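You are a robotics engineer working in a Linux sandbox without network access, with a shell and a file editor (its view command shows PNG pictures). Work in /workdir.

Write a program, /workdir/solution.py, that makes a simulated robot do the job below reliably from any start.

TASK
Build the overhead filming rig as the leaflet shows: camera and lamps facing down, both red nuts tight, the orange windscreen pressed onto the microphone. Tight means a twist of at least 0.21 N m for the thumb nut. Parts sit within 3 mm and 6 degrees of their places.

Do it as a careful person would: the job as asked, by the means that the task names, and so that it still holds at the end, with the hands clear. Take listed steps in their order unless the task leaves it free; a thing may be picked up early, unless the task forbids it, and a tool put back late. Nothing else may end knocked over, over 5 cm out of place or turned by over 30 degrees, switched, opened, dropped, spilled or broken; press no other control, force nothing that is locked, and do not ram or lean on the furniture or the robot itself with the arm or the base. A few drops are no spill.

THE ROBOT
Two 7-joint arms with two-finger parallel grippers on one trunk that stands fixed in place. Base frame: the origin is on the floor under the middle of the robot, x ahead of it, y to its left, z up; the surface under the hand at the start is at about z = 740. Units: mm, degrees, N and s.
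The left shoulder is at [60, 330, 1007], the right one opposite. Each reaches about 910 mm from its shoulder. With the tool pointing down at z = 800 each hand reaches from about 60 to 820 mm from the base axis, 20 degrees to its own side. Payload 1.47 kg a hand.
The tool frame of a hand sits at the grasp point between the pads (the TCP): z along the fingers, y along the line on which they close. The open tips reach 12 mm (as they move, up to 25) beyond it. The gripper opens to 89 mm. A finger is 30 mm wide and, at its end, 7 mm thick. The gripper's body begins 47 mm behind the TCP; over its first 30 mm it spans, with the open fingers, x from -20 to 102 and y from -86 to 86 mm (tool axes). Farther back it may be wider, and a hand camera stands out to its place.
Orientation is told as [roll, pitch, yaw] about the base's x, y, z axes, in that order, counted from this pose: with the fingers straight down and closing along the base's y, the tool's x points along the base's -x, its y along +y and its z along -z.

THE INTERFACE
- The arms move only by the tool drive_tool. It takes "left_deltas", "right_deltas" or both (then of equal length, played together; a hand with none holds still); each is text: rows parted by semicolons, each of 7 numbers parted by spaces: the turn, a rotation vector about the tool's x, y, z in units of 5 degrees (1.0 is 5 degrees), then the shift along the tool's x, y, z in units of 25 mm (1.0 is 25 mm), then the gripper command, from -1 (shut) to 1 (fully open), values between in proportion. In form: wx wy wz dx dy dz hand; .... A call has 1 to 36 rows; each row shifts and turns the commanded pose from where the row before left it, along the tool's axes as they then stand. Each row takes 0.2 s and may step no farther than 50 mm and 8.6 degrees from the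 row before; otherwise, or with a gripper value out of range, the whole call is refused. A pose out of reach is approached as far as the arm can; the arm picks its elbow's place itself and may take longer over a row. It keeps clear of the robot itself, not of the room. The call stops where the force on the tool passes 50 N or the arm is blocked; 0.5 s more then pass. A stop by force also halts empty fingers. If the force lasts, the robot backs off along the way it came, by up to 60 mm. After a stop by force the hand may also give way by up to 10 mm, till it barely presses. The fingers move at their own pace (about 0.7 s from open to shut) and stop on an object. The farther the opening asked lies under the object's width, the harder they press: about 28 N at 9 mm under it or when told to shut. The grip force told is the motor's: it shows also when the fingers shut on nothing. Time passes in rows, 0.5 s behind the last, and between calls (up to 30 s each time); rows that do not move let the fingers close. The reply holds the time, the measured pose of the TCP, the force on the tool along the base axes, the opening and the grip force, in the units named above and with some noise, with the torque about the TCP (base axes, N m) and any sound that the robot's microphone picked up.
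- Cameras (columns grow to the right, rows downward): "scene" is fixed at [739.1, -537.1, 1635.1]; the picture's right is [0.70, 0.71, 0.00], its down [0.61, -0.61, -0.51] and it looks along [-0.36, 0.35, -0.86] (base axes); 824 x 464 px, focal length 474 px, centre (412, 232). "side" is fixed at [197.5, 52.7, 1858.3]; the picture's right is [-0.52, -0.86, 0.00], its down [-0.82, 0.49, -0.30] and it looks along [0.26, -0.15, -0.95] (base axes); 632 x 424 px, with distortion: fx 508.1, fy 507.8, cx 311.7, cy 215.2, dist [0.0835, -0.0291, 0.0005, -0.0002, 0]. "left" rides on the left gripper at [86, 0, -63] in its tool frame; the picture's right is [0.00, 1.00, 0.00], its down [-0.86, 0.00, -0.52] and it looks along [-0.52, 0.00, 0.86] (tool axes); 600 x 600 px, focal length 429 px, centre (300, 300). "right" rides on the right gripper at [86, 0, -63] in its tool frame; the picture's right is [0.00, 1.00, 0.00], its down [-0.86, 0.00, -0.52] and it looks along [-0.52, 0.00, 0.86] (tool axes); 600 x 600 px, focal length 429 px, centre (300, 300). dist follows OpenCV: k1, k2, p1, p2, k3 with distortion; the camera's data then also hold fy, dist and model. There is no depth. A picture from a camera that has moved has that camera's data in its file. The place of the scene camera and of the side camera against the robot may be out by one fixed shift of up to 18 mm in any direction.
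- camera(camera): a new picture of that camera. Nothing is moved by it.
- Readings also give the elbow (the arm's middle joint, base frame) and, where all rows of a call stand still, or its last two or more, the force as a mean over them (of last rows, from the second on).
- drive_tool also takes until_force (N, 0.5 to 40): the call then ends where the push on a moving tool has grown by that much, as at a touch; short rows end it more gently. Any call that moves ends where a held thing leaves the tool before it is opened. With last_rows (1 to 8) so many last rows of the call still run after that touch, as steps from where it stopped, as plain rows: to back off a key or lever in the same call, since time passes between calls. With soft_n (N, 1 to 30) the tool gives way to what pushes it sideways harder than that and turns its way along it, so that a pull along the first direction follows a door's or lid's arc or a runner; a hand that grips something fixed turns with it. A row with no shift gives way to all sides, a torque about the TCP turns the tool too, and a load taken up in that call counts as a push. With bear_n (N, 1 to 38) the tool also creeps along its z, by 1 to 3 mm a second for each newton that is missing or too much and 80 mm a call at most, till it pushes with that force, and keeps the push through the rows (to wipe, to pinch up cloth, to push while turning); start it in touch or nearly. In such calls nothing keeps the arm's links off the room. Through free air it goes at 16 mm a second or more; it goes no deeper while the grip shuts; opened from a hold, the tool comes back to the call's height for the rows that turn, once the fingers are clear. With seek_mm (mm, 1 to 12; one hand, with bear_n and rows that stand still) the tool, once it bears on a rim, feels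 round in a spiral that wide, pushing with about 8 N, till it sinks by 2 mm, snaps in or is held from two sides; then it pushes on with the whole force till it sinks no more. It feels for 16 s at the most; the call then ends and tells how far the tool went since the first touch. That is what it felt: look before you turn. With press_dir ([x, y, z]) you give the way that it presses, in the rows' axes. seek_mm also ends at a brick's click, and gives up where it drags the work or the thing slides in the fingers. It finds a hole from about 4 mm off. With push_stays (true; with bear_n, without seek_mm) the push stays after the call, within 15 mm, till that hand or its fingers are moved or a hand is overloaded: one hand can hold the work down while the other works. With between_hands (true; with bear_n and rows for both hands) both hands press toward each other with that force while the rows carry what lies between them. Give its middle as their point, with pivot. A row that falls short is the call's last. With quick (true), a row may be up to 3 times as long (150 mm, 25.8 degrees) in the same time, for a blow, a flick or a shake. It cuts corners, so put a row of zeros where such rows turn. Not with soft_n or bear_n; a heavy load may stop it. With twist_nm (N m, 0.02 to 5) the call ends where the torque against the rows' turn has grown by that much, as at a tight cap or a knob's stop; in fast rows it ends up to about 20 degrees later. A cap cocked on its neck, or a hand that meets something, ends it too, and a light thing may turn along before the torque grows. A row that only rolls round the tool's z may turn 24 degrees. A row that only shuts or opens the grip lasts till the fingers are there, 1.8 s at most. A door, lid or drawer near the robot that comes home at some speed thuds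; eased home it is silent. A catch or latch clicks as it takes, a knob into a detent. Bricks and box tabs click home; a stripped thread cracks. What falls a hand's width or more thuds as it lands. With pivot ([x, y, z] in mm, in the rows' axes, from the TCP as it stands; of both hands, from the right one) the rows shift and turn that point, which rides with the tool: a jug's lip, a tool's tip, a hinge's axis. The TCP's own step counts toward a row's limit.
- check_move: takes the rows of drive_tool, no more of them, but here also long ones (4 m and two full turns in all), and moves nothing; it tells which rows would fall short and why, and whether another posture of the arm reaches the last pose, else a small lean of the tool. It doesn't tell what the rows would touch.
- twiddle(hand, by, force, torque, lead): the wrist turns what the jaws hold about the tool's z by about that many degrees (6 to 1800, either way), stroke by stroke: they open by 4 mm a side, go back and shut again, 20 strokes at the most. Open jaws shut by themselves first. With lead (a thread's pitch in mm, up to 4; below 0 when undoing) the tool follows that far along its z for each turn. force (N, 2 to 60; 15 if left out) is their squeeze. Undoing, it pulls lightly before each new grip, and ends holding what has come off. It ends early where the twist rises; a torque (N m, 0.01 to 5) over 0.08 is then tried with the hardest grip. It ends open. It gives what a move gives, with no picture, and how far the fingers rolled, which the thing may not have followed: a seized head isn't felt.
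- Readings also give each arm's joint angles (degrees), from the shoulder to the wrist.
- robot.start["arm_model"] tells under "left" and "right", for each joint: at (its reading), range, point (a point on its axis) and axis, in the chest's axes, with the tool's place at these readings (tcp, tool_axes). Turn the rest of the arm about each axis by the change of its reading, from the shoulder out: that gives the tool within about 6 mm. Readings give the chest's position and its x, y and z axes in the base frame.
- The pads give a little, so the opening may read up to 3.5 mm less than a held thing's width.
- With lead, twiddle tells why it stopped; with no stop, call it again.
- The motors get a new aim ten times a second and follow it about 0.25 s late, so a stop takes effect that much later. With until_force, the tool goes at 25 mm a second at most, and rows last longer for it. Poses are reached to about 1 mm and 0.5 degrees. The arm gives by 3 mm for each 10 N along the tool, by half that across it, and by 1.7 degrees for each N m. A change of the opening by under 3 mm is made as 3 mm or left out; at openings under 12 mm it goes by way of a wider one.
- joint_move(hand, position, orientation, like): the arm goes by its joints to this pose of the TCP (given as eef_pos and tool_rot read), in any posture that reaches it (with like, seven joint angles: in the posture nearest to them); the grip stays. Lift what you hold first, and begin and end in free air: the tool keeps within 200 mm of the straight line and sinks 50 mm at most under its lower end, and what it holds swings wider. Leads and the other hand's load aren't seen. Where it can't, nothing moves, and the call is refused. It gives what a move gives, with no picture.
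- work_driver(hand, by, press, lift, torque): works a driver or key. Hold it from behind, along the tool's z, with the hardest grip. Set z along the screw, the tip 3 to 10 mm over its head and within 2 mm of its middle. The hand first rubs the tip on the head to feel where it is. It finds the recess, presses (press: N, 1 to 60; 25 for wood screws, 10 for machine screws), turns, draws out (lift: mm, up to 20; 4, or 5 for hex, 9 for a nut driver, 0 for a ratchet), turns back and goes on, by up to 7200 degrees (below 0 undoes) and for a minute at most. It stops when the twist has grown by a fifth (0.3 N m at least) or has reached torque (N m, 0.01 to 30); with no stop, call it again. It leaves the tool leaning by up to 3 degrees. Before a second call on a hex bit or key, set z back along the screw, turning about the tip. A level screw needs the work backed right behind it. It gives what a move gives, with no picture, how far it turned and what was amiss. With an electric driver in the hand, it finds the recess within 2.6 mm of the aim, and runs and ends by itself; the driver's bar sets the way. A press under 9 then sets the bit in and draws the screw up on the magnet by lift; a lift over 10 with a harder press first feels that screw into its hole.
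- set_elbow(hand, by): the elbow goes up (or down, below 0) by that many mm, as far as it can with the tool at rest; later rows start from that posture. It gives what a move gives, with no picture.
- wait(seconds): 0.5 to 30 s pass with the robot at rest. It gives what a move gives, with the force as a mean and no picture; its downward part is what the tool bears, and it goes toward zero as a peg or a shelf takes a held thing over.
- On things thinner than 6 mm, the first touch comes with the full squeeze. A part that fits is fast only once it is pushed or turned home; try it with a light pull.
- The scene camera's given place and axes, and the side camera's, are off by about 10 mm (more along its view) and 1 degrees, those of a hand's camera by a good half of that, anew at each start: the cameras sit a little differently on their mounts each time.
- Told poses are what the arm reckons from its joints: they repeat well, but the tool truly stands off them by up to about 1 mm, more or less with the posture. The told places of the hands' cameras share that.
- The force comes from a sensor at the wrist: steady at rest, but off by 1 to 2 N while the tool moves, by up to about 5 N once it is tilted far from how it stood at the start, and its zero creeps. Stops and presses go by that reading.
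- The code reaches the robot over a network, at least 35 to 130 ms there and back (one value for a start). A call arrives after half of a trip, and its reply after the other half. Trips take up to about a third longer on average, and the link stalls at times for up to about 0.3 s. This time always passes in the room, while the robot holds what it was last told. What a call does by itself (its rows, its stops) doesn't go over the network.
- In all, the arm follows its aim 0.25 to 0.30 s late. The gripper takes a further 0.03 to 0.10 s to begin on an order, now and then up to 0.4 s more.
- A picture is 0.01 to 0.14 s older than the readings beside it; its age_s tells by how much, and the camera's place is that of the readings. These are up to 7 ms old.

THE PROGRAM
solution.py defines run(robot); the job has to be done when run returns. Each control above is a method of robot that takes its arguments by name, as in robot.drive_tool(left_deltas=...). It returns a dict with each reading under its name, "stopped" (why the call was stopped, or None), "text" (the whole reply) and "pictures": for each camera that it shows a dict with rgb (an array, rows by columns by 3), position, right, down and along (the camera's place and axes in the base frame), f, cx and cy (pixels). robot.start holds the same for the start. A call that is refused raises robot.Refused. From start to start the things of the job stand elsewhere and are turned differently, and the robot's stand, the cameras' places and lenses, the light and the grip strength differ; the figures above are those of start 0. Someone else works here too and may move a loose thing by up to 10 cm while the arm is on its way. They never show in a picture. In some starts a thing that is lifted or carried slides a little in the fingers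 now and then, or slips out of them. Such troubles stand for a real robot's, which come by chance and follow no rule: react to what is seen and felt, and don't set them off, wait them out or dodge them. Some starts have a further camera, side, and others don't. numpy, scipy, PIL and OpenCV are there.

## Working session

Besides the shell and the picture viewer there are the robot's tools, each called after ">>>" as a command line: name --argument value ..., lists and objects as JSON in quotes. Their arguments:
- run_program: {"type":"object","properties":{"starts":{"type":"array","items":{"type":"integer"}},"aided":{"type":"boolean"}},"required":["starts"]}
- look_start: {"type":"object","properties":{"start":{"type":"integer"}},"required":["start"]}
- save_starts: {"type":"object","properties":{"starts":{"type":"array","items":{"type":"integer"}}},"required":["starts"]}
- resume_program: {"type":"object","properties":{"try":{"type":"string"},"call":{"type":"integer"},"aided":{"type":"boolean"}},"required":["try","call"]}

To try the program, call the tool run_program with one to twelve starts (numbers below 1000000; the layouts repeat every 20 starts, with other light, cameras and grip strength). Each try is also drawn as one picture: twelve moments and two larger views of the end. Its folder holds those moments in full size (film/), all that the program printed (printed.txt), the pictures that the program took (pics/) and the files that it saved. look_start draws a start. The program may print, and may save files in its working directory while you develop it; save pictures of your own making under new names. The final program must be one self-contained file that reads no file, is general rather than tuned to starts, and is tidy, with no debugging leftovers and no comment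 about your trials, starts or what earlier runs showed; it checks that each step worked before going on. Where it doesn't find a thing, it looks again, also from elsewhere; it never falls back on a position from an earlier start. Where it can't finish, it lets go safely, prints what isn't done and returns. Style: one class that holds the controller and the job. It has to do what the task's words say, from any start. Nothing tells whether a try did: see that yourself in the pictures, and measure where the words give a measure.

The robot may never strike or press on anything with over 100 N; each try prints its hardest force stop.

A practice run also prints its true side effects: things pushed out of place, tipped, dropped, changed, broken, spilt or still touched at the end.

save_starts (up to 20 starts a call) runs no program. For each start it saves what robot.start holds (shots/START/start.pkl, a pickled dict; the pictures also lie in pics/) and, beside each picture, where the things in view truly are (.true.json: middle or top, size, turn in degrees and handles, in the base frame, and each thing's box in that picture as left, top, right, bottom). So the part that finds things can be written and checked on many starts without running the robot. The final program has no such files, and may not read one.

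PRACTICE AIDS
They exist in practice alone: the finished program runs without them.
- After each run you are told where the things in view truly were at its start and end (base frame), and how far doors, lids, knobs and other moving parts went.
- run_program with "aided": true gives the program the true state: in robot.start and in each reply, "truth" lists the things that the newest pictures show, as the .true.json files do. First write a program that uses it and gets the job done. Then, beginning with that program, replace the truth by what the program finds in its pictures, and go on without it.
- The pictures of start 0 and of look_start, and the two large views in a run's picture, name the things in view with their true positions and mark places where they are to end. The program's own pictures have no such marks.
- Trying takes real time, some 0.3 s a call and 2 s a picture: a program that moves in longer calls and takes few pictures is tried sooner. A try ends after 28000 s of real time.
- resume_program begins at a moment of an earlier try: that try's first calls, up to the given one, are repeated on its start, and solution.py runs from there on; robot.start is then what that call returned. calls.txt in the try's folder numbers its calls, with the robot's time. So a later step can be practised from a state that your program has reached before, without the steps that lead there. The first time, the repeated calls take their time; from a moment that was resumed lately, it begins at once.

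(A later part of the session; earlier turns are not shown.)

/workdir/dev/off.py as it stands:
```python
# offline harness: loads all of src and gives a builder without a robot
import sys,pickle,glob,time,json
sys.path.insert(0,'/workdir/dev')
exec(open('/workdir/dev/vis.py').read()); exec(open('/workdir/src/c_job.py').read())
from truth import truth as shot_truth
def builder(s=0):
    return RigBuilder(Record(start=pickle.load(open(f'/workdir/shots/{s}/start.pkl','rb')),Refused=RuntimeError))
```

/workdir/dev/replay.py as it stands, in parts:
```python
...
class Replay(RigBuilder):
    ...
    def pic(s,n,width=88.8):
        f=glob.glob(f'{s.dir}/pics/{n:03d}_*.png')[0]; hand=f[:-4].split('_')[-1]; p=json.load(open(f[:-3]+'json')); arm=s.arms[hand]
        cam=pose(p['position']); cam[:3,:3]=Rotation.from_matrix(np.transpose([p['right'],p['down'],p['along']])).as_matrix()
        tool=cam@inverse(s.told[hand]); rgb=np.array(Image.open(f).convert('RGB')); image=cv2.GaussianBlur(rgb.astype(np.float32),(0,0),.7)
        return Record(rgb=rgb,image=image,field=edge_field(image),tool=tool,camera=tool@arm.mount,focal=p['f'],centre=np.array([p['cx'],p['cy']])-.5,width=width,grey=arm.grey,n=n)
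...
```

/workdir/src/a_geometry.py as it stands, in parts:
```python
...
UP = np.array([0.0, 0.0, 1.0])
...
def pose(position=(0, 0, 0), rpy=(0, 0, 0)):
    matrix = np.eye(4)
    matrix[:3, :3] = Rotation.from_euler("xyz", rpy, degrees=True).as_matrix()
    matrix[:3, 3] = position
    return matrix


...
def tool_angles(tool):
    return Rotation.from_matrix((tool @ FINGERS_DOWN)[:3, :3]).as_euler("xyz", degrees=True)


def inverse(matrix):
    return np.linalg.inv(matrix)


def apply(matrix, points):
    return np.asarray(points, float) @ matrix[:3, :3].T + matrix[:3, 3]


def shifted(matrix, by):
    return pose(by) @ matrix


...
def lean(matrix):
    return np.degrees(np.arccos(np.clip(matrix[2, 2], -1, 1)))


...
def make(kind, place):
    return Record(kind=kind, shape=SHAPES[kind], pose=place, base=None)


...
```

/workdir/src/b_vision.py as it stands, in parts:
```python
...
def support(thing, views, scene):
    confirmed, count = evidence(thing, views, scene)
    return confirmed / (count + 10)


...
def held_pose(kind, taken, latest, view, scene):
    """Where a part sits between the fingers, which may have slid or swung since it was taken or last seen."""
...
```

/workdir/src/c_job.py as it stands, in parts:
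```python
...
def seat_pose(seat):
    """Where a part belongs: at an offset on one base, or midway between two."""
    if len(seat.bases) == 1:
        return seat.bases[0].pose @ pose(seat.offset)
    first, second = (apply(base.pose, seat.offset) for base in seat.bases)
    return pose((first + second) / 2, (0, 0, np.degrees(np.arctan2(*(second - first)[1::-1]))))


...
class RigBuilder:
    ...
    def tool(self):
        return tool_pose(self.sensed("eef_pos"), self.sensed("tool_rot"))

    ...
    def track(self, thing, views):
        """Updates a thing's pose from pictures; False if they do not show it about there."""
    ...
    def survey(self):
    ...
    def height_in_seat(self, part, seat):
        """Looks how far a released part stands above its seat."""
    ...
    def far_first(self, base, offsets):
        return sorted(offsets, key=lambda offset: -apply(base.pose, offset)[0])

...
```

View /workdir/v/m558.png

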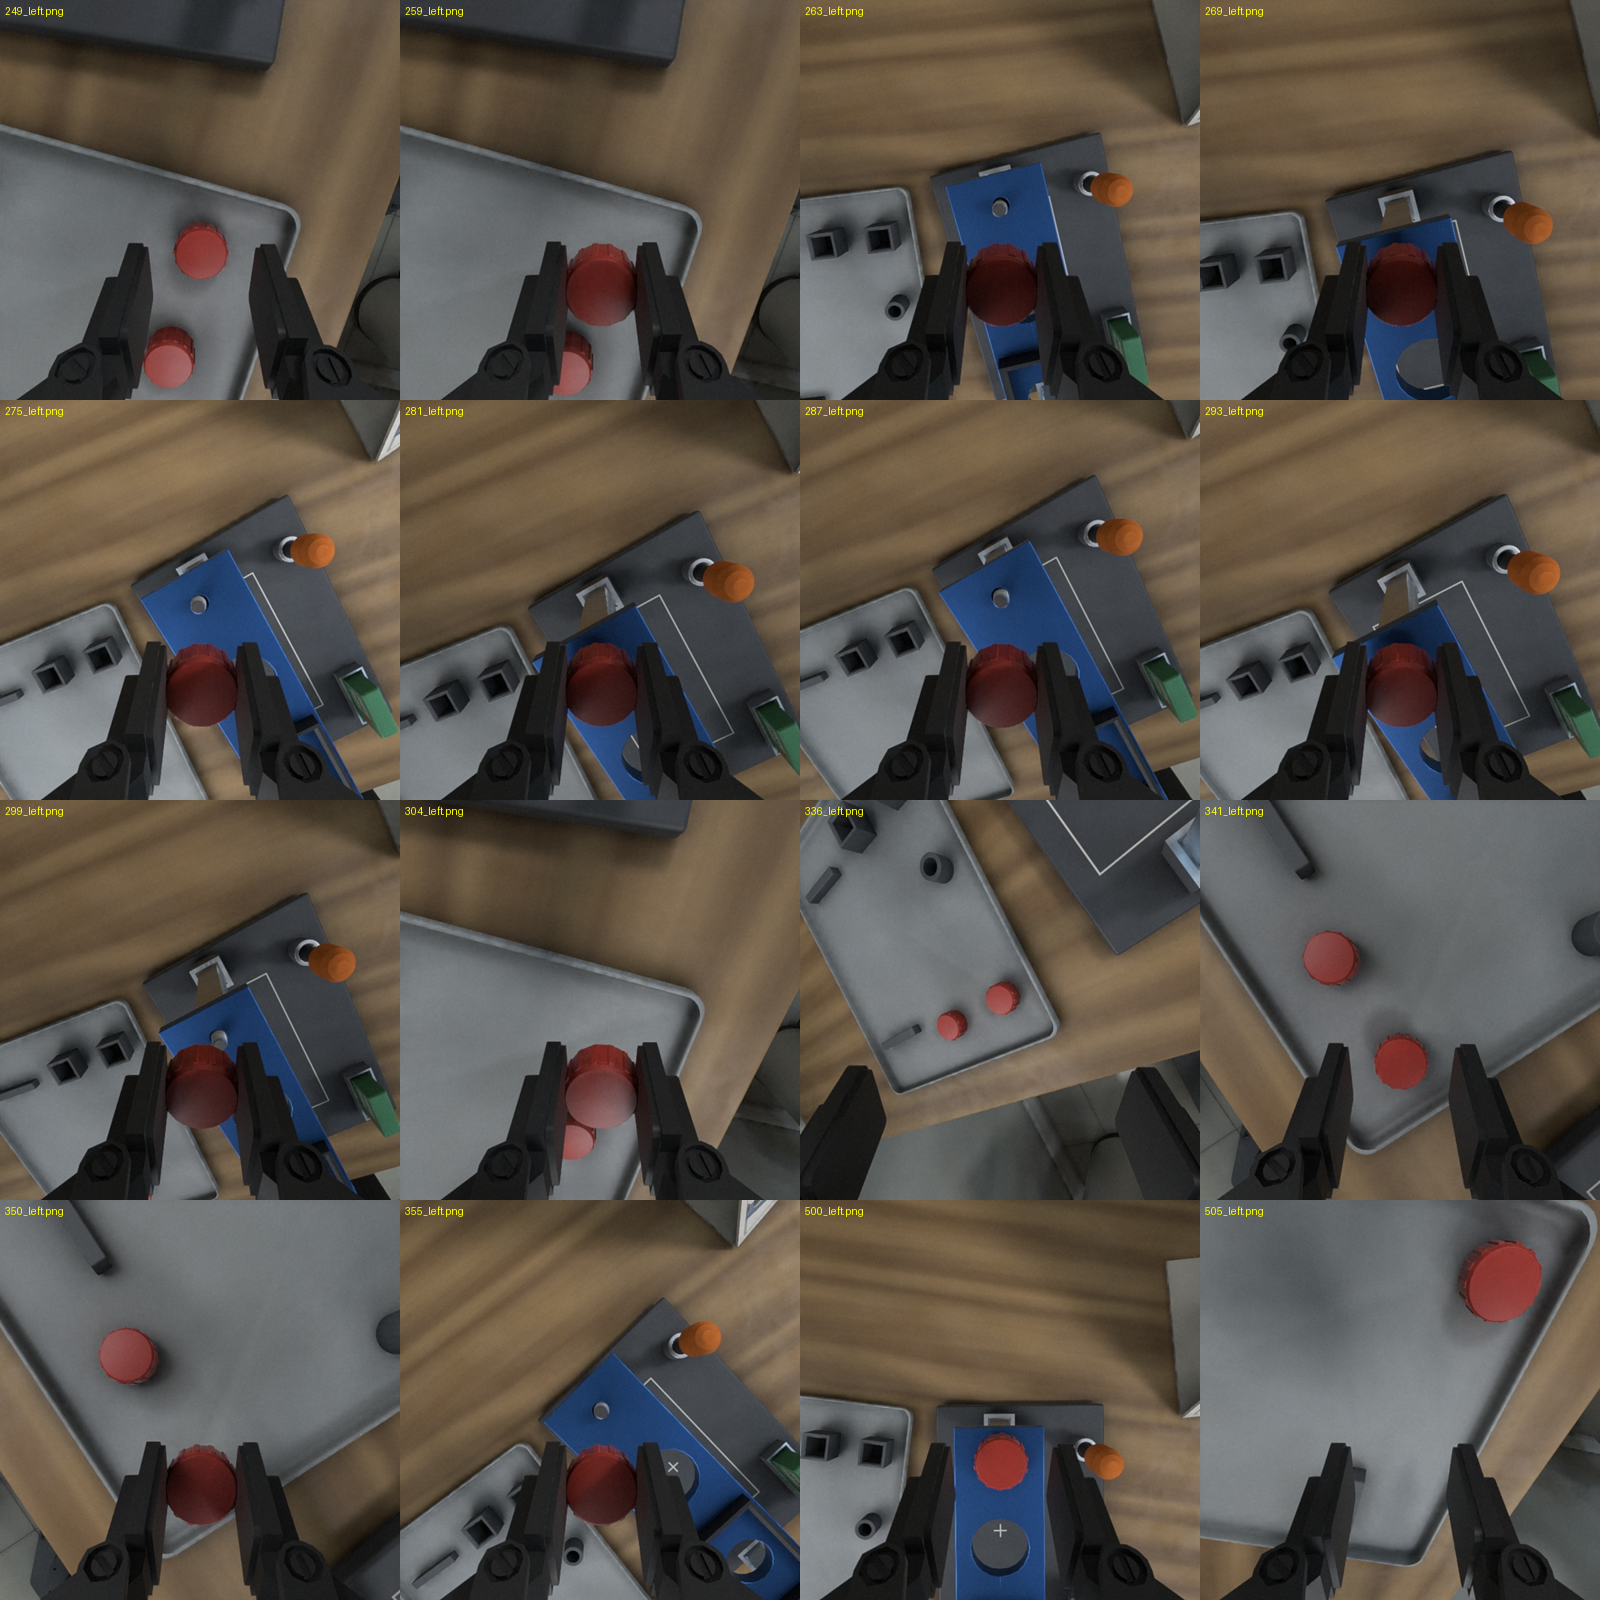

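```bash
cd /workdir && cat dev/replay.py && cat dev/t38.py 2>/dev/null | head -50; sed -n 225,300p runs/053_start558/calls.txt | tr '\n' ';' | cut -c1-2500
```

```text
# replays the pictures of a final-build run
exec(open('/workdir/dev/off.py').read())
from PIL import Image
class Replay(RigBuilder):
    def __init__(s,run):
        s.dir=f'/workdir/runs/{run}'; n=int(run.split('start')[1])
        super().__init__(Record(start=pickle.load(open(f'/workdir/shots/{n}/start.pkl','rb')),Refused=RuntimeError))
        s.told={h:a.mount for h,a in s.arms.items()}
        s.queue=[x for x in sorted(int(f.split('/')[-1].split('_')[0]) for f in glob.glob(s.dir+'/pics/*.png')) if x]
    def pic(s,n,width=88.8):
        f=glob.glob(f'{s.dir}/pics/{n:03d}_*.png')[0]; hand=f[:-4].split('_')[-1]; p=json.load(open(f[:-3]+'json')); arm=s.arms[hand]
        cam=pose(p['position']); cam[:3,:3]=Rotation.from_matrix(np.transpose([p['right'],p['down'],p['along']])).as_matrix()
        tool=cam@inverse(s.told[hand]); rgb=np.array(Image.open(f).convert('RGB')); image=cv2.GaussianBlur(rgb.astype(np.float32),(0,0),.7)
        return Record(rgb=rgb,image=image,field=edge_field(image),tool=tool,camera=tool@arm.mount,focal=p['f'],centre=np.array([p['cx'],p['cy']])-.5,width=width,grey=arm.grey,n=n)
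    def look_at(s,*a): return s.pic(s.queue.pop(0))
    def rise(s,*a,**k): pass
    def jump(s,*a): return True
    def park(s): pass
def brief(P): return f"{P[:3,3]} lean {lean(P):.0f}"
exec(open('/workdir/dev/replay.py').read())
from multiprocessing import Pool
cv2.setNumThreads(1)
def one(run):
    s=int(run.split('start')[1]); r=Replay(run)
    T=[t for f in glob.glob(f'/workdir/shots/{s}/pics/*.true.json') for t in json.load(open(f))['things'] if t['name']=='filming plate'][0]
    P=pose((*T['centre'][:2],756),(0,0,T['yaw'])); out=f'{run}'
    for n in r.queue[:4]+[x for x in r.queue if glob.glob(f'{r.dir}/pics/{x:03d}_right.png')][:3]:
        v=r.pic(n); t=np.median(tints(v,apply(P,line((-60,50,0),(60,50,0))[:,:3])),0)[:2]
        p=r.find_plate(v,np.array([530,20,740.]) if n==r.queue[0] else apply(P,(0,15,0)),220 if n==r.queue[0] else 50)
        out+=f" | {np.linalg.norm(t-(.02,-.05)):.2f} "+(f"s{support(p,[v],[]):.2f}"+('' if np.linalg.norm((p.pose-P)[:2,3])<25 and abs(wrap(heading(p.pose)-heading(P)))<5 else ' WRONG') if p else 'NONE')
    return out
runs=['046_start402']+([f.split('/')[-1] for f in sorted(glob.glob('/workdir/runs/03[56]_*'))] if len(sys.argv)>1 else [])
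with Pool(2) as p:
    for o in p.imap(one,runs): print(o,flush=True)
225 365.8 s joint_move;226 366.9 s wait;227 367.0 s camera;228 370.7 s drive_tool;229 371.9 s drive_tool;230 373.2 s drive_tool;231 374.8 s drive_tool;232 375.8 s wait;233 375.9 s camera;234 394.2 s drive_tool;235 395.7 s drive_tool;236 397.1 s joint_move;237 398.1 s wait;238 398.2 s camera;239 401.9 s drive_tool;240 403.1 s drive_tool;241 404.4 s drive_tool;242 405.9 s drive_tool;243 406.9 s wait;244 407.0 s camera;245 425.6 s drive_tool;246 426.8 s drive_tool;247 427.9 s joint_move;248 429.0 s wait;249 429.1 s camera;250 432.6 s drive_tool;251 433.9 s drive_tool;252 435.2 s drive_tool;253 436.6 s drive_tool;254 437.7 s wait;255 437.8 s camera;256 456.1 s drive_tool;257 457.4 s drive_tool;258 458.9 s wait;259 460.0 s wait;260 460.1 s camera;261 463.3 s joint_move;262 465.0 s joint_move;263 466.2 s joint_move;264 467.3 s wait;265 467.4 s camera;266 469.2 s drive_tool;267 471.3 s drive_tool;268 472.5 s drive_tool;269 473.8 s drive_tool;270 475.2 s drive_tool;271 476.3 s drive_tool;272 477.8 s drive_tool;273 479.0 s drive_tool;274 481.9 s joint_move;275 483.0 s wait;276 483.1 s camera;277 484.4 s joint_move;278 485.5 s wait;279 485.6 s camera;280 488.0 s joint_move;281 489.1 s wait;282 489.2 s camera;283 495.0 s drive_tool;284 496.5 s joint_move;285 497.6 s wait;286 497.7 s camera;287 499.9 s joint_move;288 501.0 s wait;289 501.1 s camera;290 503.6 s joint_move;291 504.7 s wait;292 504.8 s camera;293 506.6 s joint_move;294 507.6 s wait;295 507.8 s camera;296 517.4 s drive_tool;297 520.0 s joint_move;298 521.0 s joint_move;299 522.1 s wait;300 522.2 s camera;
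```

```bash
cd /workdir && grep -n "def held_pose" -A32 src/b_vision.py
```

```text
401:def held_pose(kind, taken, latest, view, scene):
402-    """Where a part sits between the fingers, which may have slid or swung since it was taken or last seen."""
403-    pads = view.tool @ pose((0, 0, finger_reach(view.width) - 8))
404-    fingertips = apply(view.tool, skin(finger_solids(view.width)[::3], 3.0))
405-    starts = [(latest, 0, 0.0)] + [(latest, slide, 5.0) for slide in (-5, 0, 5, 10, 15)]
406-    starts += [(taken, slide, 0.5) for slide in (-6, -3, 0, 3, 6, 9, 12, *range(16, 50, 4))]
407-    trials = []
408-    for place, slide, swing in starts:
409-        trial = make(kind, shifted(place, -slide * UP))
410-        if abs(room(fingertips, [trial]).min()) < 3.5:
411-            if swing:
412-                settle(trial, [view], scene, np.array([1.3 + swing / 4, 0.3, 1.5, 0.3, swing, 0.3]), pads)
413-            refine(trial, [view], scene, [1, 0.4, 1, 0.4, 0.7 + swing / 6, 0.4], pads)
414-            trials.append(trial)
415-
416-    def merit(trial):
417-        changes = [inverse(pads) @ trial.pose @ inverse(place) @ pads for place in (taken, latest)]
418-        moved = min(np.linalg.norm(change[:3, 3]) + np.degrees(Rotation.from_matrix(change[:3, :3]).magnitude())
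419-                    for change in changes)
420-        return support(trial, [view], scene) - 0.012 * min(moved, 18)
421-
422-    return max(trials, key=merit).pose if trials else latest
```

```bash
cd /workdir && cat > dev/t42.py <<'E'
exec(open('/workdir/dev/replay.py').read())
r=Replay('053_start558'); r.survey()
print([(t.kind,t.pose[:3,3].round(1).tolist()) for t in r.scene if t.kind in('nut','plate')])
print('mount',r.arms['left'].mount[:3,3])
for n in (249,259,263,269,275,281,287,293,299,304,341,350,355,500):
    v=r.pic(n,28); print(n,'tool',v.tool[:3,3].round(1),'lean',round(180-lean(v.tool),1),'angles',tool_angles(v.tool).round(1))
nut=min([t for t in r.scene if t.kind=='nut'],key=lambda t:t.pose[1,3])
for first,seq in ((249,(259,263,269,275,281,287,293,299,304)),(341,(350,355))):
    v=r.pic(first,40); r.arm=r.arms['left']; print('track',r.track(nut,[v]),nut.pose[:3,3].round(1))
    v=r.pic(seq[0],28)
    taken=inverse(shifted(v.tool,-40*UP))@nut.pose; latest=taken
    print('taken',taken[:3,3].round(2))
    for n in seq:
        v=r.pic(n,27.5); P=held_pose('nut',v.tool@taken,v.tool@latest,v,[]); latest=inverse(v.tool)@P
        print(n,'nut',P[:3,3].round(1),'lean',round(lean(P),1),'in hand',latest[:3,3].round(2),'support',round(support(make('nut',P),[v],[]),2))
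E
OMP_NUM_THREADS=1 timeout 550 python3 dev/t42.py; grep -n '"nut"' -A6 src/a_geometry.py src/b_vision.py | head -60
```

```text
[('plate', [651.7, 74.1, 756.1]), ('nut', [503.0, 326.6, 743.0]), ('nut', [502.5, 258.6, 743.3])]
mount [ 84.24  -1.5  -60.75]
249 tool [501.  261.6 819.3] lean 23.1 angles [  0.1  23.1 104.8]
259 tool [500.2 261.3 814.1] lean 23.1 angles [  0.1  23.1 104.8]
263 tool [747.3 115.9 993. ] lean 22.6 angles [  0.1  22.6 172.2]
269 tool [772.3 112.3 961.9] lean 21.6 angles [ -0.5  21.5 171.5]
275 tool [749.5 122.6 990.5] lean 19.7 angles [  0.1  19.7 156.9]
281 tool [772.  113.  961.4] lean 18.4 angles [ -0.6  18.4 156.6]
287 tool [750.1 122.3 988.5] lean 15.2 angles [ -0.5  15.2 156.9]
293 tool [774.2 111.8 960.9] lean 13.4 angles [ -1.   13.3 157.4]
299 tool [775.4 121.7 986.6] lean 13.4 angles [ -1.   13.4 157.4]
304 tool [501.7 257.3 818.1] lean 12.3 angles [ -0.2  12.3 104.2]
341 tool [500.5 252.2 819.9] lean 30.1 angles [  -0.1   30.1 -123.9]
350 tool [500.4 252.  815.1] lean 30.1 angles [  -0.1   30.1 -124. ]
355 tool [750.9 131.4 990.2] lean 25.7 angles [  0.3  25.7 142.5]
500 tool [ 768.5  112.7 1000.4] lean 30.1 angles [  -0.1   30.1 -174. ]
track True [501.6 258.2 744.1]
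taken [-8.7  -0.61 28.89]
259 nut [501.2 257.9 783.5] lean 0.6 in hand [-8.81 -0.15 29.5 ] support 0.52
263 nut [750.4 115.5 962.2] lean 0.2 in hand [-8.91 -0.03 29.73] support 0.5
269 nut [775.3 112.2 931.3] lean 0.8 in hand [-8.43 -0.07 29.65] support 0.47
275 nut [751.1 121.9 959.9] lean 1.8 in hand [-8.6  -0.01 29.41] support 0.52
281 nut [774.1 112.4 931.6] lean 0.9 in hand [-7.41 -0.04 29.03] support 0.51
287 nut [750.3 122.5 958.8] lean 3.2 in hand [-7.75 -0.01 28.62] support 0.5
293 nut [774.7 112.2 931.8] lean 1.4 in hand [-6.34 -0.04 28.36] support 0.51
299 nut [775.4 122.3 957.6] lean 1.5 in hand [-6.97 -0.05 28.17] support 0.52
304 nut [501.7 257.8 789.6] lean 0.2 in hand [-6.47 -0.02 27.75] support 0.6
track True [503.6 256.4 744.6]
taken [-10.59   0.24  29.11]
350 nut [503.6 256.4 783.2] lean 0.1 in hand [-11.21   0.23  30.38] support 0.47
355 nut [753.3 129.1 958. ] lean 4.5 in hand [-11.03   0.22  30.45] support 0.45
src/a_geometry.py:254:    "nut": shape([rod(14.6, 0.4, 15.1), rod(13.3, 0, 17, drawn=False)], 0, 17,
src/a_geometry.py-255-                 [circle(13.3, 17), circle(5, 0), circle(3.6, 0)], tint=(0.95, -0.14), proof=0.4),
src/a_geometry.py-256-    "diffuser": shape([rod(16.9, 2, 16.2), rod(15.4, 0, 9), rod(21, 16.2, 25.2, hole=15.4)], 0, 25.2,
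src/a_geometry.py-257-                      [circle(14, 23.7)], light=(0.45, 9)),
src/a_geometry.py-258-    "lamp": shape([rod(12.9, 1.5, 16.3), rod(11.4, 0, 20), rod(20, 16.3, 38.6), rod(18.9, 20, 40)], 0, 40,
src/a_geometry.py-259-                  stripes=[circle(20, z) for z in (22.4, 27.4, 32.4)], light=(-9, 0.45)),
src/a_geometry.py-260-    "camera": shape([rod(12.5, 0, 12), box(29.8, 19.9, 12, 29.8), box(21.4, 10.4, 29.8, 42, hole=(18.7, 7.8))],
```

```bash
cd /workdir && cat > dev/t43.py <<'E'
exec(open('/workdir/dev/replay.py').read())
r=Replay('053_start558'); r.survey(); r.arm=r.arms['left']
r.scene=[t for t in r.scene if t.kind not in('post','bridge')]
plate=r.plate
posts=[]
for at in r.far_first(plate,[(125,25,0),(-125,25,0)]):
    p=make('post',plate.pose@pose(at)); p.base=plate; r.scene.append(p); posts.append(p)
for n,w in ((186,32),(213,32)):
    v=r.pic(n,w); p=posts[n==213]; r.look=lambda: v
    print('post',r.height_in_seat(p,Record(bases=[plate],offset=r.far_first(plate,[(125,25,0),(-125,25,0)])[n==213])),p.pose[:3,3].round(1))
v=r.pic(235,69)
print('plate',r.track(plate,[v]),plate.pose[:3,3].round(1))
for p in posts: print('post',r.track(p,[v]),p.pose[:3,3].round(1),apply(p.pose,(0,0,160)).round(1))
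seat=Record(bases=posts,offset=(0,0,160))
b=make('bridge',seat_pose(seat)); r.scene.append(b); v=r.pic(244,81); r.look=lambda: v
print('bridge',r.height_in_seat(b,seat),b.pose[:3,3].round(1)); b.base=posts[0]
at=r.far_first(b,[(125,0,8),(-125,0,8)])[0]
print('seat',apply(b.pose,at).round(1))
for n in (263,275,287,355):
    v=r.pic(n,27.5)
    ok=r.track(plate,[v]); s1=apply(b.pose,at).round(1)
    ok2=r.track(b,[v]); print(n,ok,plate.pose[:3,3].round(1),s1,ok2,'seat',apply(b.pose,at).round(1),'lean',round(lean(b.pose),2))
E
OMP_NUM_THREADS=1 timeout 550 python3 dev/t43.py; grep -n '"post"' -A4 src/a_geometry.py | head -20; grep -n '"bridge"' -A8 src/a_geometry.py | head -20
```

```text
post -0.4214316012806876 [773.1 113.4 755.6]
post 0.664859894215283 [524.9  82.6 756.7]
plate True [653.   72.8 756.3]
post True [777.6 114.4 756.6] [776.2 114.8 916.6]
post True [521.3  83.8 757.3] [523.6  83.1 917.3]
bridge -0.7675838818686316 [650.1  97.4 916. ]
seat [774.2 112.3 924. ]
263 True [653.3  73.2 756.2] [774.4 112.8 923.9] True seat [774.3 112.1 922.7] lean 0.95
275 True [653.3  73.3 756. ] [774.3 112.1 922.5] True seat [773.3 112.9 922.8] lean 2.67
287 True [653.3  72.8 755.6] [773.4 112.4 922.4] True seat [773.4 112.5 921.7] lean 2.96
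355 True [653.2  73.1 755.5] [773.2 112.9 921.6] True seat [773.4 113.7 924.7] lean 0.47
250:    "post": shape([box(9.9, 9.9, 1.2, 160), rod(3.8, 160, 176.8), rod(3, 0, 178)], 90, 160),
251-    "bridge": shape([box(142.9, 26.8, 0, 8), box(34.5, 24.5, 8, 17.2, hole=(32.4, 22.4))], 180, 8,
252-                    [circle(r, 8, x) for x, r in ((-125, 4.6), (-70, 17.5), (0, 13.5), (70, 17.5), (125, 4.6))],
253-                    tint=(-0.55, 0.44)),
254-    "nut": shape([rod(14.6, 0.4, 15.1), rod(13.3, 0, 17, drawn=False)], 0, 17,
25:SLABS = ("plate", "frame tray", "camera tray", "bridge")
26-UP = np.array([0.0, 0.0, 1.0])
27-STANDING = np.array([2.0, 2, 2, 0, 0, 3])
28-
29-
30-# ---------------------------------------------------------------- geometry
31-
32-def pose(position=(0, 0, 0), rpy=(0, 0, 0)):
33-    matrix = np.eye(4)
--
251:    "bridge": shape([box(142.9, 26.8, 0, 8), box(34.5, 24.5, 8, 17.2, hole=(32.4, 22.4))], 180, 8,
252-                    [circle(r, 8, x) for x, r in ((-125, 4.6), (-70, 17.5), (0, 13.5), (70, 17.5), (125, 4.6))],
253-                    tint=(-0.55, 0.44)),
254-    "nut": shape([rod(14.6, 0.4, 15.1), rod(13.3, 0, 17, drawn=False)], 0, 17,
255-                 [circle(13.3, 17), circle(5, 0), circle(3.6, 0)], tint=(0.95, -0.14), proof=0.4),
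256-    "diffuser": shape([rod(16.9, 2, 16.2), rod(15.4, 0, 9), rod(21, 16.2, 25.2, hole=15.4)], 0, 25.2,
257-                      [circle(14, 23.7)], light=(0.45, 9)),
258-    "lamp": shape([rod(12.9, 1.5, 16.3), rod(11.4, 0, 20), rod(20, 16.3, 38.6), rod(18.9, 20, 40)], 0, 40,
259-                  stripes=[circle(20, z) for z in (22.4, 27.4, 32.4)], light=(-9, 0.45)),
```

```bash
cd /workdir && cat dev/mk.py && ls dev && ls runs | cut -d_ -f1 | sort | uniq -c | tail -30
```

```text
#!/usr/bin/env python3
"""mk.py EXPERIMENT [run call] -> solution.py ;  mk.py final"""
import sys,glob,pickle,zlib,base64
src='\n\n'.join(open(f).read() for f in sorted(glob.glob('/workdir/src/*.py')))
if sys.argv[1]!='final':
    blob=None
    if len(sys.argv)>2:
        st=pickle.load(open(glob.glob(f'/workdir/runs/{sys.argv[2]}*/state_{int(sys.argv[3]):04d}.pkl')[0],'rb'))
        for t in st['scene']:
            if t.kind!='leaflet': t.shape=None
        blob=base64.b64encode(zlib.compress(pickle.dumps(st))).decode()
    src+=open('/workdir/dev/wrap.py').read()+f'\nSTATE={blob!r}\n'+open(f'/workdir/dev/{sys.argv[1]}.py').read()
    src+='''
def run(robot):
    if STATE:
        d=Dev.__new__(Dev); d.robot=robot; d.reading=robot.start; d.restore(STATE)
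    else: d=Dev(robot)
    try: experiment(d)
    except Exception: log(traceback.format_exc()); print('EXC',traceback.format_exc().splitlines()[-1])
'''
open('/workdir/solution.py','w').write(src); compile(src,'s','exec')
P6.pkl
base0.py
base1.py
c_job_026.txt
cl
drops.py
e1.py
e10.py
e11.py
e2.py
e3.py
e4.py
e5.py
e6.py
e7.py
e8.py
e9.py
exam.py
exp_head.py
fitshape.py
held.pkl
held_set.py
held_trials.pkl
kin1.py
lg
ls
m1.py
m2.py
m3.py
m4.py
measure.py
mk.py
mounts.pkl
mounts2.pkl
off.py
replay.py
scenes.pkl
show.py
survey0.py
t1.py
t10.py
t11.py
t12.py
t13.py
t14.py
t15.py
t16.py
t17.py
t18.py
t19.py
t2.py
t20.py
t21.py
t22.py
t23.py
t24.py
t25.py
t26.py
t27.py
t28.py
t29.py
t3.py
t30.py
t31.py
t32.py
t33.py
t34.py
t35.py
t36.py
t37.py
t38.py
t39.py
t4.py
t40.py
t41.py
t42.py
t43.py
t5.py
t6.py
t7.py
t8.py
t9.py
truth.py
view.py
vis.py
wrap.py
      1 016
      1 017
      1 018
      1 019
      1 020
      1 021
      1 022
      1 023
      8 024
      6 025
     12 026
      8 027
     12 028
     12 029
      1 030
      1 031
      1 032
     12 033
      1 034
     10 035
     10 036
     12 037
      2 038
      8 039
     12 040
      4 041
      1 043
      1 044
     12 046
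     12 053
```

```bash
cd /workdir && cat dev/wrap.py && ls runs/039_* | head -40 && ls -d runs/02[89]_* runs/033_* runs/039_* runs/041_*| wc -l
```

```text
# ================================================================ development wrapper
import pickle, time, base64, zlib, traceback
np.set_printoptions(precision=1, suppress=True, linewidth=200)
def log(*a):
    with open('log.txt', 'a') as f: print(*a, file=f)
def brief(P): return f"{P[:3,3]} {Rotation.from_matrix(P[:3,:3]).as_euler('xyz',degrees=True)}"
def delta(A,B):
    D=inverse(A)@B; return f"d{D[:3,3]} r{Rotation.from_matrix(D[:3,:3]).as_rotvec(degrees=True)}"
_support = support
SCORES=[]
def support(thing, views, scene):
    s=_support(thing, views, scene); SCORES.append(round(float(s),2)); return s
def slim(things): return [(t.kind,t.pose.copy()) for t in things if t.kind in SHAPES]
class Dev(RigBuilder):
    import random; rng=random.Random(0); n=0; pics=0; t_pick=0; last_short=None
    def call(self, control, **a):
        try: r=super().call(control, **a)
        except self.robot.Refused as e: log('REFUSED',control,e); raise
        except Setback as e: self.n+=1; self.note(control,a); log('DROP',e,'held for',round(self.reading['time']-self.t_pick,1),'s'); raise
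        self.n+=1
        if not(control=='camera' or a=={'seconds':.5}): self.note(control,a)
        return r
    def pick(self,part,grasp):
        self.t_pick=self.reading['time']
        if not self.tossed and self.rng.random()<self.lift_chance:
            self.tossed=True; self.grip(part,grasp); h=self.rng.uniform(15,45); self.rise(h); self.held=None
            self.set_fingers(min(grasp.width+8,89)); self.rise(45-h+1); self.set_fingers(0); self.held=part
            log('TOSS',part.kind,'at lift',round(h)); self.save('toss'); self.call('wait',seconds=.5)
            self.rise(10); return self.check_hold(self.look())
        return super().pick(part,grasp)
    def set_fingers(self,w):
        super().set_fingers(w)
        if w==0: self.t_pick=self.reading['time']
    def release(self,*a):
        log('held',round(self.reading['time']-self.t_pick,1),'s'); return super().release(*a)
    def note(self,control,a):
        l=self.reading; h=self.arm.hand
        o={k:v for k,v in a.items() if not k.endswith('deltas') and k not in('hand','like','position','orientation')}
        rows=sum(v.count(';')+1 for k,v in a.items() if k.endswith('deltas'))
        extra=''
        known=('left_','right_','chest','time:','left joints allow','right joints allow'); text=[t for t in l['text'].split('\n') if t and not t.startswith(known)]
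        log(f"  #{self.n} t{l['time']} {h[0]} {control[:5]}{rows or ''} {o or ''} p{l[h+'_eef_pos']} {l[h+'_tool_rot']} e{self.tool()[:3,3]-(a.get('position') or self.arm.aim[:3,3])} F{l[h+'_contact_force']} T{l[h+'_ft_torque']} w{l[h+'_gripper_width']} J{[int(j) for j in l[h+'_joint angles']]}", *text)
    def look(self):
        v=super().look(); v.n=self.n
        ok,jpg=cv2.imencode('.png',self.reading['pictures'][self.arm.hand]['rgb'])
        pickle.dump(dict(png=jpg,view={k:x for k,x in vars(v).items() if k not in('image','field')},scene=slim(self.scene),held=self.held and (self.held.kind,self.held.in_hand),truth=self.reading.get('truth')),open(f'view_{self.n:04d}.pkl','wb'))
        log(f'  #{self.n} picture'); return v
    def track(self, thing, views, *a, **k):
        b=thing.pose; SCORES.clear(); r=super().track(thing, views, *a, **k); log('track',thing.kind,r,SCORES,brief(thing.pose),'moved',thing.pose[:3,3]-b[:3,3],delta(b,thing.pose).split(' r')[1],self.err(thing)); return r
    def err(self,thing):
        T=[t for t in self.reading.get('truth') or [] if thing.kind.split()[-1] in t['name'].split()[-1]]
        if not T: return ''
        c=apply(thing.pose,thing.shape.middle); t=min(T,key=lambda t:np.linalg.norm(c-t['centre'])); return f"vs truth {c-t['centre']} tilt {lean(thing.pose):.0f}/{t['tilt']}"
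    def check_hold(self, view):
        b=self.held.in_hand; SCORES.clear(); r=super().check_hold(view); log('hold',self.held.kind,SCORES[0],max(SCORES),delta(b,self.held.in_hand),self.err(self.held)); return r
    def upright(self,kind,views,centre):
        SCORES.clear()
        for th in super().upright(kind,views,centre):
            log('spot',kind,SCORES,brief(th.pose),self.err(th)); yield th
    def calibrate(self,h):
        b=self.arm.mount; super().calibrate(h); log('mount',delta(b,self.arm.mount),'plate',brief(self.plate.pose))
    def plan(self,part,seat):
        t=time.process_time(); r=super().plan(part,seat); log('PLAN',part.kind,r and (r.hand,'w',r.grasp.width,'tilt',r.grasp.tilt),f'{time.process_time()-t:.1f}s'); return r
    def plan_righting(self,part):
        t=time.process_time(); m=super().plan_righting(part); sg=lambda T: np.sign(T[2,0])*(180-lean(T))
        log(f"RIGHT {part.kind} {m.hand[0]} w{m.grasp.width:.0f}/{m.grasp.opening:.0f} g{m.grasp.cost:.1f} {sg(part.pose@m.grasp.pose):.0f}>{sg(m.place@m.grasp.pose):.0f} lean {lean(part.pose):.0f}>{lean(m.place):.0f} at {m.place[:3,3]} {time.process_time()-t:.0f}s"); return m
    def examine(self,kind,spot,guesses=()):
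        t=time.process_time(); n=self.n; SCORES.clear(); r=super().examine(kind,spot,guesses)
        pickle.dump(dict(kind=kind,spot=spot,guesses=list(guesses),first=n,last=self.n,found=r and self.scene[-1].pose,truth=self.reading.get('truth')),open(f'exam_{self.n:04d}.pkl','wb'))
        log('EXAM',self.n,kind,spot,r,SCORES[-2:],self.err(self.scene[-1]) if r else '',f'{time.process_time()-t:.0f}s'); return r
    def wring(self,*a):
        n=self.n; r=super().wring(*a); log(f'WRING {r:.2f} in {self.n-n-7}'); return r
    def route(self,goal):
        t=time.process_time(); r=super().route(goal); t=time.process_time()-t
        if t>1.5: log(f'route {len(r)} rows {t:.1f}s')
        return r
    def shortfall(self,*a):
        r=super().shortfall(*a)
        if r!=self.last_short: log('SHORT',self.held.kind,round(r,1))
        self.last_short=r; return r
    def height_in_seat(self,part,seat):
        SCORES.clear(); r=super().height_in_seat(part,seat); log('SEAT',part.kind,r and round(r,1),SCORES,self.err(part)); return r
    def search(self,kind,home):
        self.call('camera',camera='scene'); log('LIES',kind,'last seen',self.last_seen,[(t['centre'],t['tilt']) for t in self.reading.get('truth') or [] if t['name'].endswith(kind)])
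        return super().search(kind,home)
    def advance(self,*a):
        try: return super().advance(*a)
        except Setback as e: log('SETBACK',e); raise
    chance=0; lift_chance=0; tossed=False
    def bring(self,seat):
        if not self.tossed and self.rng.random()<self.chance*(.5 if self.held.kind=='bridge' else 1): self.tossed=True; self.toss(seat)
        return super().bring(seat)
    def toss(self,seat):
        part,arm=self.held,self.arm; lift=FITS[part.kind][0]+28
        way=[arm.aim]+self.route(shifted(self.handiest(part,seat_pose(seat),part.grasp,lift)@part.grasp.pose,lift*UP)); path=sweep(arm,postures(arm,way)[0])
        dist=np.r_[0,np.cumsum(np.linalg.norm(np.diff(path[:,:3,3],axis=0),axis=1))]
        k=int(np.clip(np.searchsorted(dist,self.rng.uniform(-.2,1)*dist[-1]),2,len(path)-3))
        self.drive(path[:k-2]); self.held=None; rows=[]
        for i,g in enumerate(path[k-2:k+3]):
            st=inverse(arm.aim)@g; arm.aim=g
            if i==1: arm.opening=min(part.grasp.width+14,89)
            rows.append(" ".join(f"{x:.5f}" for x in (*Rotation.from_matrix(st[:3,:3]).as_rotvec(degrees=True)/5,*st[:3,3]/25,2*arm.opening/OPEN-1)))
        self.call('drive_tool',**{f'{arm.hand}_deltas':'; '.join(rows)}); arm.aim=self.tool(); self.call('wait',seconds=1); self.set_fingers(0)
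        self.held=part; log('TOSS',part.kind,path[k][:3,3]); self.save('toss'); self.call('wait',seconds=.5)
    def fit(self,kind,*a):
        self.tossed=False; r=super().fit(kind,*a); self.save(kind); return r
    def save(self,name=None):
        state={k:v for k,v in vars(self).items() if k not in('robot','reading')}
        state['reading']={k:v for k,v in self.reading.items() if k not in('pictures','arm_model')}
        pickle.dump(state,open(f'state_{self.n:04d}.pkl','wb')); log('== checkpoint',self.n,name or '')
    def restore(self,blob):
        vars(self).update(pickle.loads(zlib.decompress(base64.b64decode(blob))))
        for t in self.scene:
            if t.kind in SHAPES: t.shape=SHAPES[t.kind]
        for a in self.arms.values(): a.unreached=getattr(a,'unreached',[])
        if 'left_eef_pos' not in self.reading: self.call('wait',seconds=0.5)
    def all(self,kind): return [t for t in self.scene if t.kind==kind]
runs/039_start201:
calls.txt
film
film.png
log.txt
pics
printed.txt
solution.py
state_0073.pkl
state_0101.pkl
state_0129.pkl
state_0154.pkl
state_0179.pkl
state_0207.pkl
state_0314.pkl
state_0459.pkl
view_0008.pkl
view_0011.pkl
view_0014.pkl
view_0017.pkl
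view_0020.pkl
view_0023.pkl
view_0026.pkl
view_0031.pkl
view_0034.pkl
view_0037.pkl
view_0040.pkl
view_0043.pkl
view_0046.pkl
view_0052.pkl
view_0061.pkl
view_0065.pkl
view_0073.pkl
view_0080.pkl
view_0089.pkl
view_0093.pkl
view_0101.pkl
view_0107.pkl
view_0116.pkl
view_0121.pkl
48
```

```bash
cd /workdir && grep -n "^def refine" -A48 src/b_vision.py && grep -n "^def settle" -A28 src/b_vision.py
```

```text
72:def refine(thing, views, scene, spread, frame, reaches=(3, 2, 1.5, 1.5)):
73-    """Fits the thing's pose to the edges; spread is how far it may be off along and about frame's axes."""
74-    start, total, axes = thing.pose, np.zeros(6), frame[:3, :3]
75-    stiffness = np.diag(1 / np.maximum(spread, 1e-3) ** 2)
76-    visible = [(view, seen_edges(view, thing, scene)) for view in views]
77-    for reach in reaches:
78-        matrix, vector = stiffness.copy(), -stiffness @ total
79-        for view, edges in visible:
80-            if len(edges):
81-                points, across, offsets, weight = measure(view, thing, edges, reach)
82-                pixels = project(view, points)
83-                slope = np.stack([((project(view, points + a) - pixels) * across).sum(1) for a in axes.T], 1)
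84-                rows = np.c_[slope, np.radians(np.cross(apply(inverse(frame), points), slope))]
85-                weight = weight * (1 + 8 * edges[:, 6]) / (1 + (3 * offsets / reach) ** 2) / 4
86-                matrix += rows.T @ (rows * weight[:, None])
87-                vector += rows.T @ (offsets * weight)
88-        total += np.linalg.solve(matrix, vector)
89-        thing.pose = nudged(start, total, frame)
90-
91-
92-def settle(thing, views, scene, spread, frame):
93-    """Brings a rough pose near enough for refine, by sampling poses on ever sharper edge fields."""
94-    random = np.random.default_rng(0)
95-    start, mean, scatter = thing.pose, np.zeros(6), np.diag(np.square(spread))
96-    for blur in (5, 5, 3, 3, 3, 1.5, 1.5, 1.5):
97-        steps = random.multivariate_normal(mean, scatter, 240)
98-        turns = Rotation.from_rotvec(steps[:, 3:], degrees=True).as_matrix().transpose(0, 2, 1)
99-        merit = -0.002 * ((steps / np.maximum(spread, 1e-3)) ** 2).sum(1)
100-        local = inverse(frame) @ start
101-        for view in views:
102-            edges = seen_edges(view, thing, scene)
103-            edges = edges[::len(edges) // 150 + 1]
104-            if len(edges) > 5:
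105-                points = apply(frame, apply(local, edges[:, :3]) @ turns + steps[:, None, :3])
106-                tangents = edges[:, 3:6] @ local[:3, :3].T @ turns @ frame[:3, :3].T
107-                pixels, across = normals(view, points, tangents)
108-                field = cv2.GaussianBlur(view.field, (0, 0), blur)
109-                merit += (lookup(field, pixels) * doubled(across)).sum(2).mean(1) / len(views)
110-        elite = steps[np.argsort(-merit)[:24]]
111-        mean, scatter = elite.mean(0), 0.85 * np.cov(elite.T) + 0.15 * scatter
112-        thing.pose = nudged(start, mean, frame)
113-
114-
115-def shares(view, points):
116-    """For each point, one over the number of those that fall on the same spot of the picture."""
117-    local = apply(inverse(view.camera), points)
118-    rays = local[:, :2] / local[:, 2:]
119-    return 1 / KDTree(rays).query_ball_point(rays, 1.2 / np.abs(local[:, 2]), return_length=True)
120-
92:def settle(thing, views, scene, spread, frame):
93-    """Brings a rough pose near enough for refine, by sampling poses on ever sharper edge fields."""
94-    random = np.random.default_rng(0)
95-    start, mean, scatter = thing.pose, np.zeros(6), np.diag(np.square(spread))
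96-    for blur in (5, 5, 3, 3, 3, 1.5, 1.5, 1.5):
97-        steps = random.multivariate_normal(mean, scatter, 240)
98-        turns = Rotation.from_rotvec(steps[:, 3:], degrees=True).as_matrix().transpose(0, 2, 1)
99-        merit = -0.002 * ((steps / np.maximum(spread, 1e-3)) ** 2).sum(1)
100-        local = inverse(frame) @ start
101-        for view in views:
102-            edges = seen_edges(view, thing, scene)
103-            edges = edges[::len(edges) // 150 + 1]
104-            if len(edges) > 5:
105-                points = apply(frame, apply(local, edges[:, :3]) @ turns + steps[:, None, :3])
106-                tangents = edges[:, 3:6] @ local[:3, :3].T @ turns @ frame[:3, :3].T
107-                pixels, across = normals(view, points, tangents)
108-                field = cv2.GaussianBlur(view.field, (0, 0), blur)
109-                merit += (lookup(field, pixels) * doubled(across)).sum(2).mean(1) / len(views)
110-        elite = steps[np.argsort(-merit)[:24]]
111-        mean, scatter = elite.mean(0), 0.85 * np.cov(elite.T) + 0.15 * scatter
112-        thing.pose = nudged(start, mean, frame)
113-
114-
115-def shares(view, points):
116-    """For each point, one over the number of those that fall on the same spot of the picture."""
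117-    local = apply(inverse(view.camera), points)
118-    rays = local[:, :2] / local[:, 2:]
119-    return 1 / KDTree(rays).query_ball_point(rays, 1.2 / np.abs(local[:, 2]), return_length=True)
120-
```

```bash
cd /workdir && for r in runs/02[6-9]_* runs/033_* runs/039_* runs/041_*; do [ -f $r/log.txt ] && echo "$(basename $r): $(grep -E '^SHORT nut' $r/log.txt | awk '{printf "%s ",$3}') seeks $(awk '/PLAN nut/{f=1} /PLAN diffuser/{f=0} f&&/seek_mm/' $r/log.txt | wc -l)"; done | head -70; grep -E "^track bridge|^SEAT bridge|^SHORT|^PLAN" runs/029_start*3/log.txt | head -50 | cut -c1-200
```

```text
026_start40: 0.0 0.6  seeks 0
026_start42: 0.0 0.2  seeks 0
026_start43: 1.7  seeks 0
026_start44: 0.1 -0.1  seeks 0
026_start45: -0.3 -0.5  seeks 0
026_start48: 0.0 -0.5  seeks 0
026_start49: 0.4 0.8  seeks 0
026_start51: 0.2 -0.1  seeks 0
026_start52: -0.4 -0.8  seeks 0
026_start57: 0.0 0.5  seeks 0
026_start58: 1.5 -0.3  seeks 0
026_start59: 0.3 2.1 2.0  seeks 0
027_start30: 1.5 0.3  seeks 0
027_start37: -0.1 0.1  seeks 0
027_start41: 0.2 -0.4  seeks 0
027_start43: 2.2 3.1 1.2 0.2  seeks 1
027_start46: 0.1 1.0  seeks 0
027_start47: 0.3 0.1  seeks 0
027_start58: 1.4 0.1  seeks 0
027_start59: 0.6 0.7  seeks 0
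028_start20:  seeks 0
028_start21: -0.8 -0.4  seeks 0
028_start22:  seeks 0
028_start23: -1.2 -0.5  seeks 0
028_start24:  seeks 0
028_start26:  seeks 0
028_start27: -0.7 -0.6  seeks 0
028_start28:  seeks 0
028_start29:  seeks 0
028_start31: 0.0  seeks 0
028_start32: -0.3 -0.3  seeks 0
028_start33:  seeks 0
029_start100: -0.4 -1.0  seeks 0
029_start101: -0.5 -0.1  seeks 0
029_start102: -0.2 -1.1  seeks 0
029_start103: -2.0 -1.0  seeks 0
029_start104: -0.8 -1.5  seeks 0
029_start105: -0.2 -0.3  seeks 0
029_start107: 0.9 -0.3  seeks 0
029_start108: 0.7 0.5  seeks 0
029_start109: 1.7 0.8  seeks 0
029_start110: 1.4 -0.1  seeks 0
029_start111: -0.1 -0.7  seeks 0
029_start26: -1.2 -0.1  seeks 0
033_start112: 0.9 -0.6  seeks 0
033_start113: 0.5 -0.2  seeks 0
033_start114: -8.4 -8.2 -7.6 -7.4  seeks 0
033_start115: -1.0 -0.2  seeks 0
033_start116: -0.3 -1.2  seeks 0
033_start117: -0.0 -0.1  seeks 0
033_start118: -0.6 -0.4  seeks 0
033_start119: -0.8 -0.5  seeks 0
033_start120: -0.4 -0.6  seeks 0
033_start121: -0.1 -0.4  seeks 0
033_start122: 1.9 -0.4  seeks 0
033_start126: -0.7 -0.4  seeks 0
039_start201: -0.2 -1.4  seeks 0
039_start203: -0.4 -0.8  seeks 0
039_start206: 0.2 -0.6  seeks 0
039_start210: 2.4 2.7 0.1 -0.1  seeks 1
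039_start216: -0.6 -0.2  seeks 0
039_start250006: -0.4 -0.5  seeks 0
039_start7018: 0.7 0.1  seeks 0
039_start730015: -0.8 -0.6  seeks 0
041_start309: -1.0 0.3  seeks 0
041_start310: -0.2 0.2  seeks 0
041_start316: -1.1 -0.5  seeks 0
041_start318: 1.5 -0.5  seeks 0
PLAN microphone ('left', 'w', 12, 'tilt', 0) 0.2s
SHORT microphone -0.9
PLAN recorder ('left', 'w', 60, 'tilt', 44) 0.7s
SHORT recorder -1.5
PLAN recorder ('left', 'w', 20, 'tilt', 0) 0.2s
PLAN windscreen ('left', 'w', 28, 'tilt', 0) 0.3s
SHORT windscreen -0.7
PLAN post ('left', 'w', 20, 'tilt', 23) 0.2s
SHORT post 1.6
PLAN post ('left', 'w', 20, 'tilt', 0) 0.1s
SHORT post -0.9
PLAN bridge ('left', 'w', 69, 'tilt', 0) 0.1s
track bridge True [0.83, 0.85] [495.9 448.3 755.3] [ -0.1   0.7 170. ] moved [-0.3  0.6  0.1] [-2.4  0.1  0.1] vs truth [-0.2  0.3 -0.1] tilt 1/1
SHORT bridge -0.6
SEAT bridge -1.0 [0.74, 0.74, 0.74, 0.7] vs truth [ 0.4 -0.3  0.5] tilt 0/0
PLAN nut ('left', 'w', 28, 'tilt', 30) 1.7s
track bridge True [0.67, 0.69] [635.5  49.5 916. ] [ 0.2 -0.2  2.7] moved [-0.3 -0.   0.1] [ 0.2 -0.4 -0. ] vs truth [ 0.4 -0.6  0.6] tilt 0/0
SHORT nut -2.0
PLAN nut ('right', 'w', 28, 'tilt', 8) 1.3s
track bridge True [0.32, 0.85] [634.7  49.1 916.3] [-0.1 -0.3  3.5] moved [-0.9 -1.7  0.3] [-0.2 -0.2  0.6] vs truth [-0.3  1.1 -0.1] tilt 0/0
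SHORT nut -1.0
PLAN diffuser ('right', 'w', 42, 'tilt', 23) 0.8s
track bridge True [0.71, 0.82] [634.9  49.9 915.2] [-0.2 -0.2  2.9] moved [-0.   1.3 -0.7] [-0.2  0.1 -0.6] vs truth [-0.1 -0.1 -0.2] tilt 0/0
SHORT diffuser -0.4
PLAN diffuser ('right', 'w', 42, 'tilt', 0) 0.2s
track bridge True [0.81, 0.81] [634.9  50.3 915.2] [ 0.2 -0.1  2.8] moved [0.  0.2 0.2] [ 0.5  0.2 -0.1] vs truth [-0.1  0.2 -0.2] tilt 0/0
SHORT diffuser -0.3
PLAN lamp ('right', 'w', 40, 'tilt', 23) 0.7s
SHORT lamp 0.7
PLAN lamp ('right', 'w', 40, 'tilt', 23) 0.3s
PLAN lamp ('right', 'w', 40, 'tilt', 23) 0.3s
PLAN lamp ('right', 'w', 40, 'tilt', 0) 0.2s
SHORT lamp 0.8
PLAN camera ('left', 'w', 21, 'tilt', 0) 0.2s
track bridge True [0.67, 0.69] [634.4  49.  915.5] [-0.3  0.3  2.8] moved [0.1 0.1 0.5] [-0.5  0.3 -0. ] vs truth [-0.6 -1.   0.1] tilt 0/0
SHORT camera -0.0
PLAN battery ('left', 'w', 12, 'tilt', 16) 0.4s
SHORT battery -4.0
```

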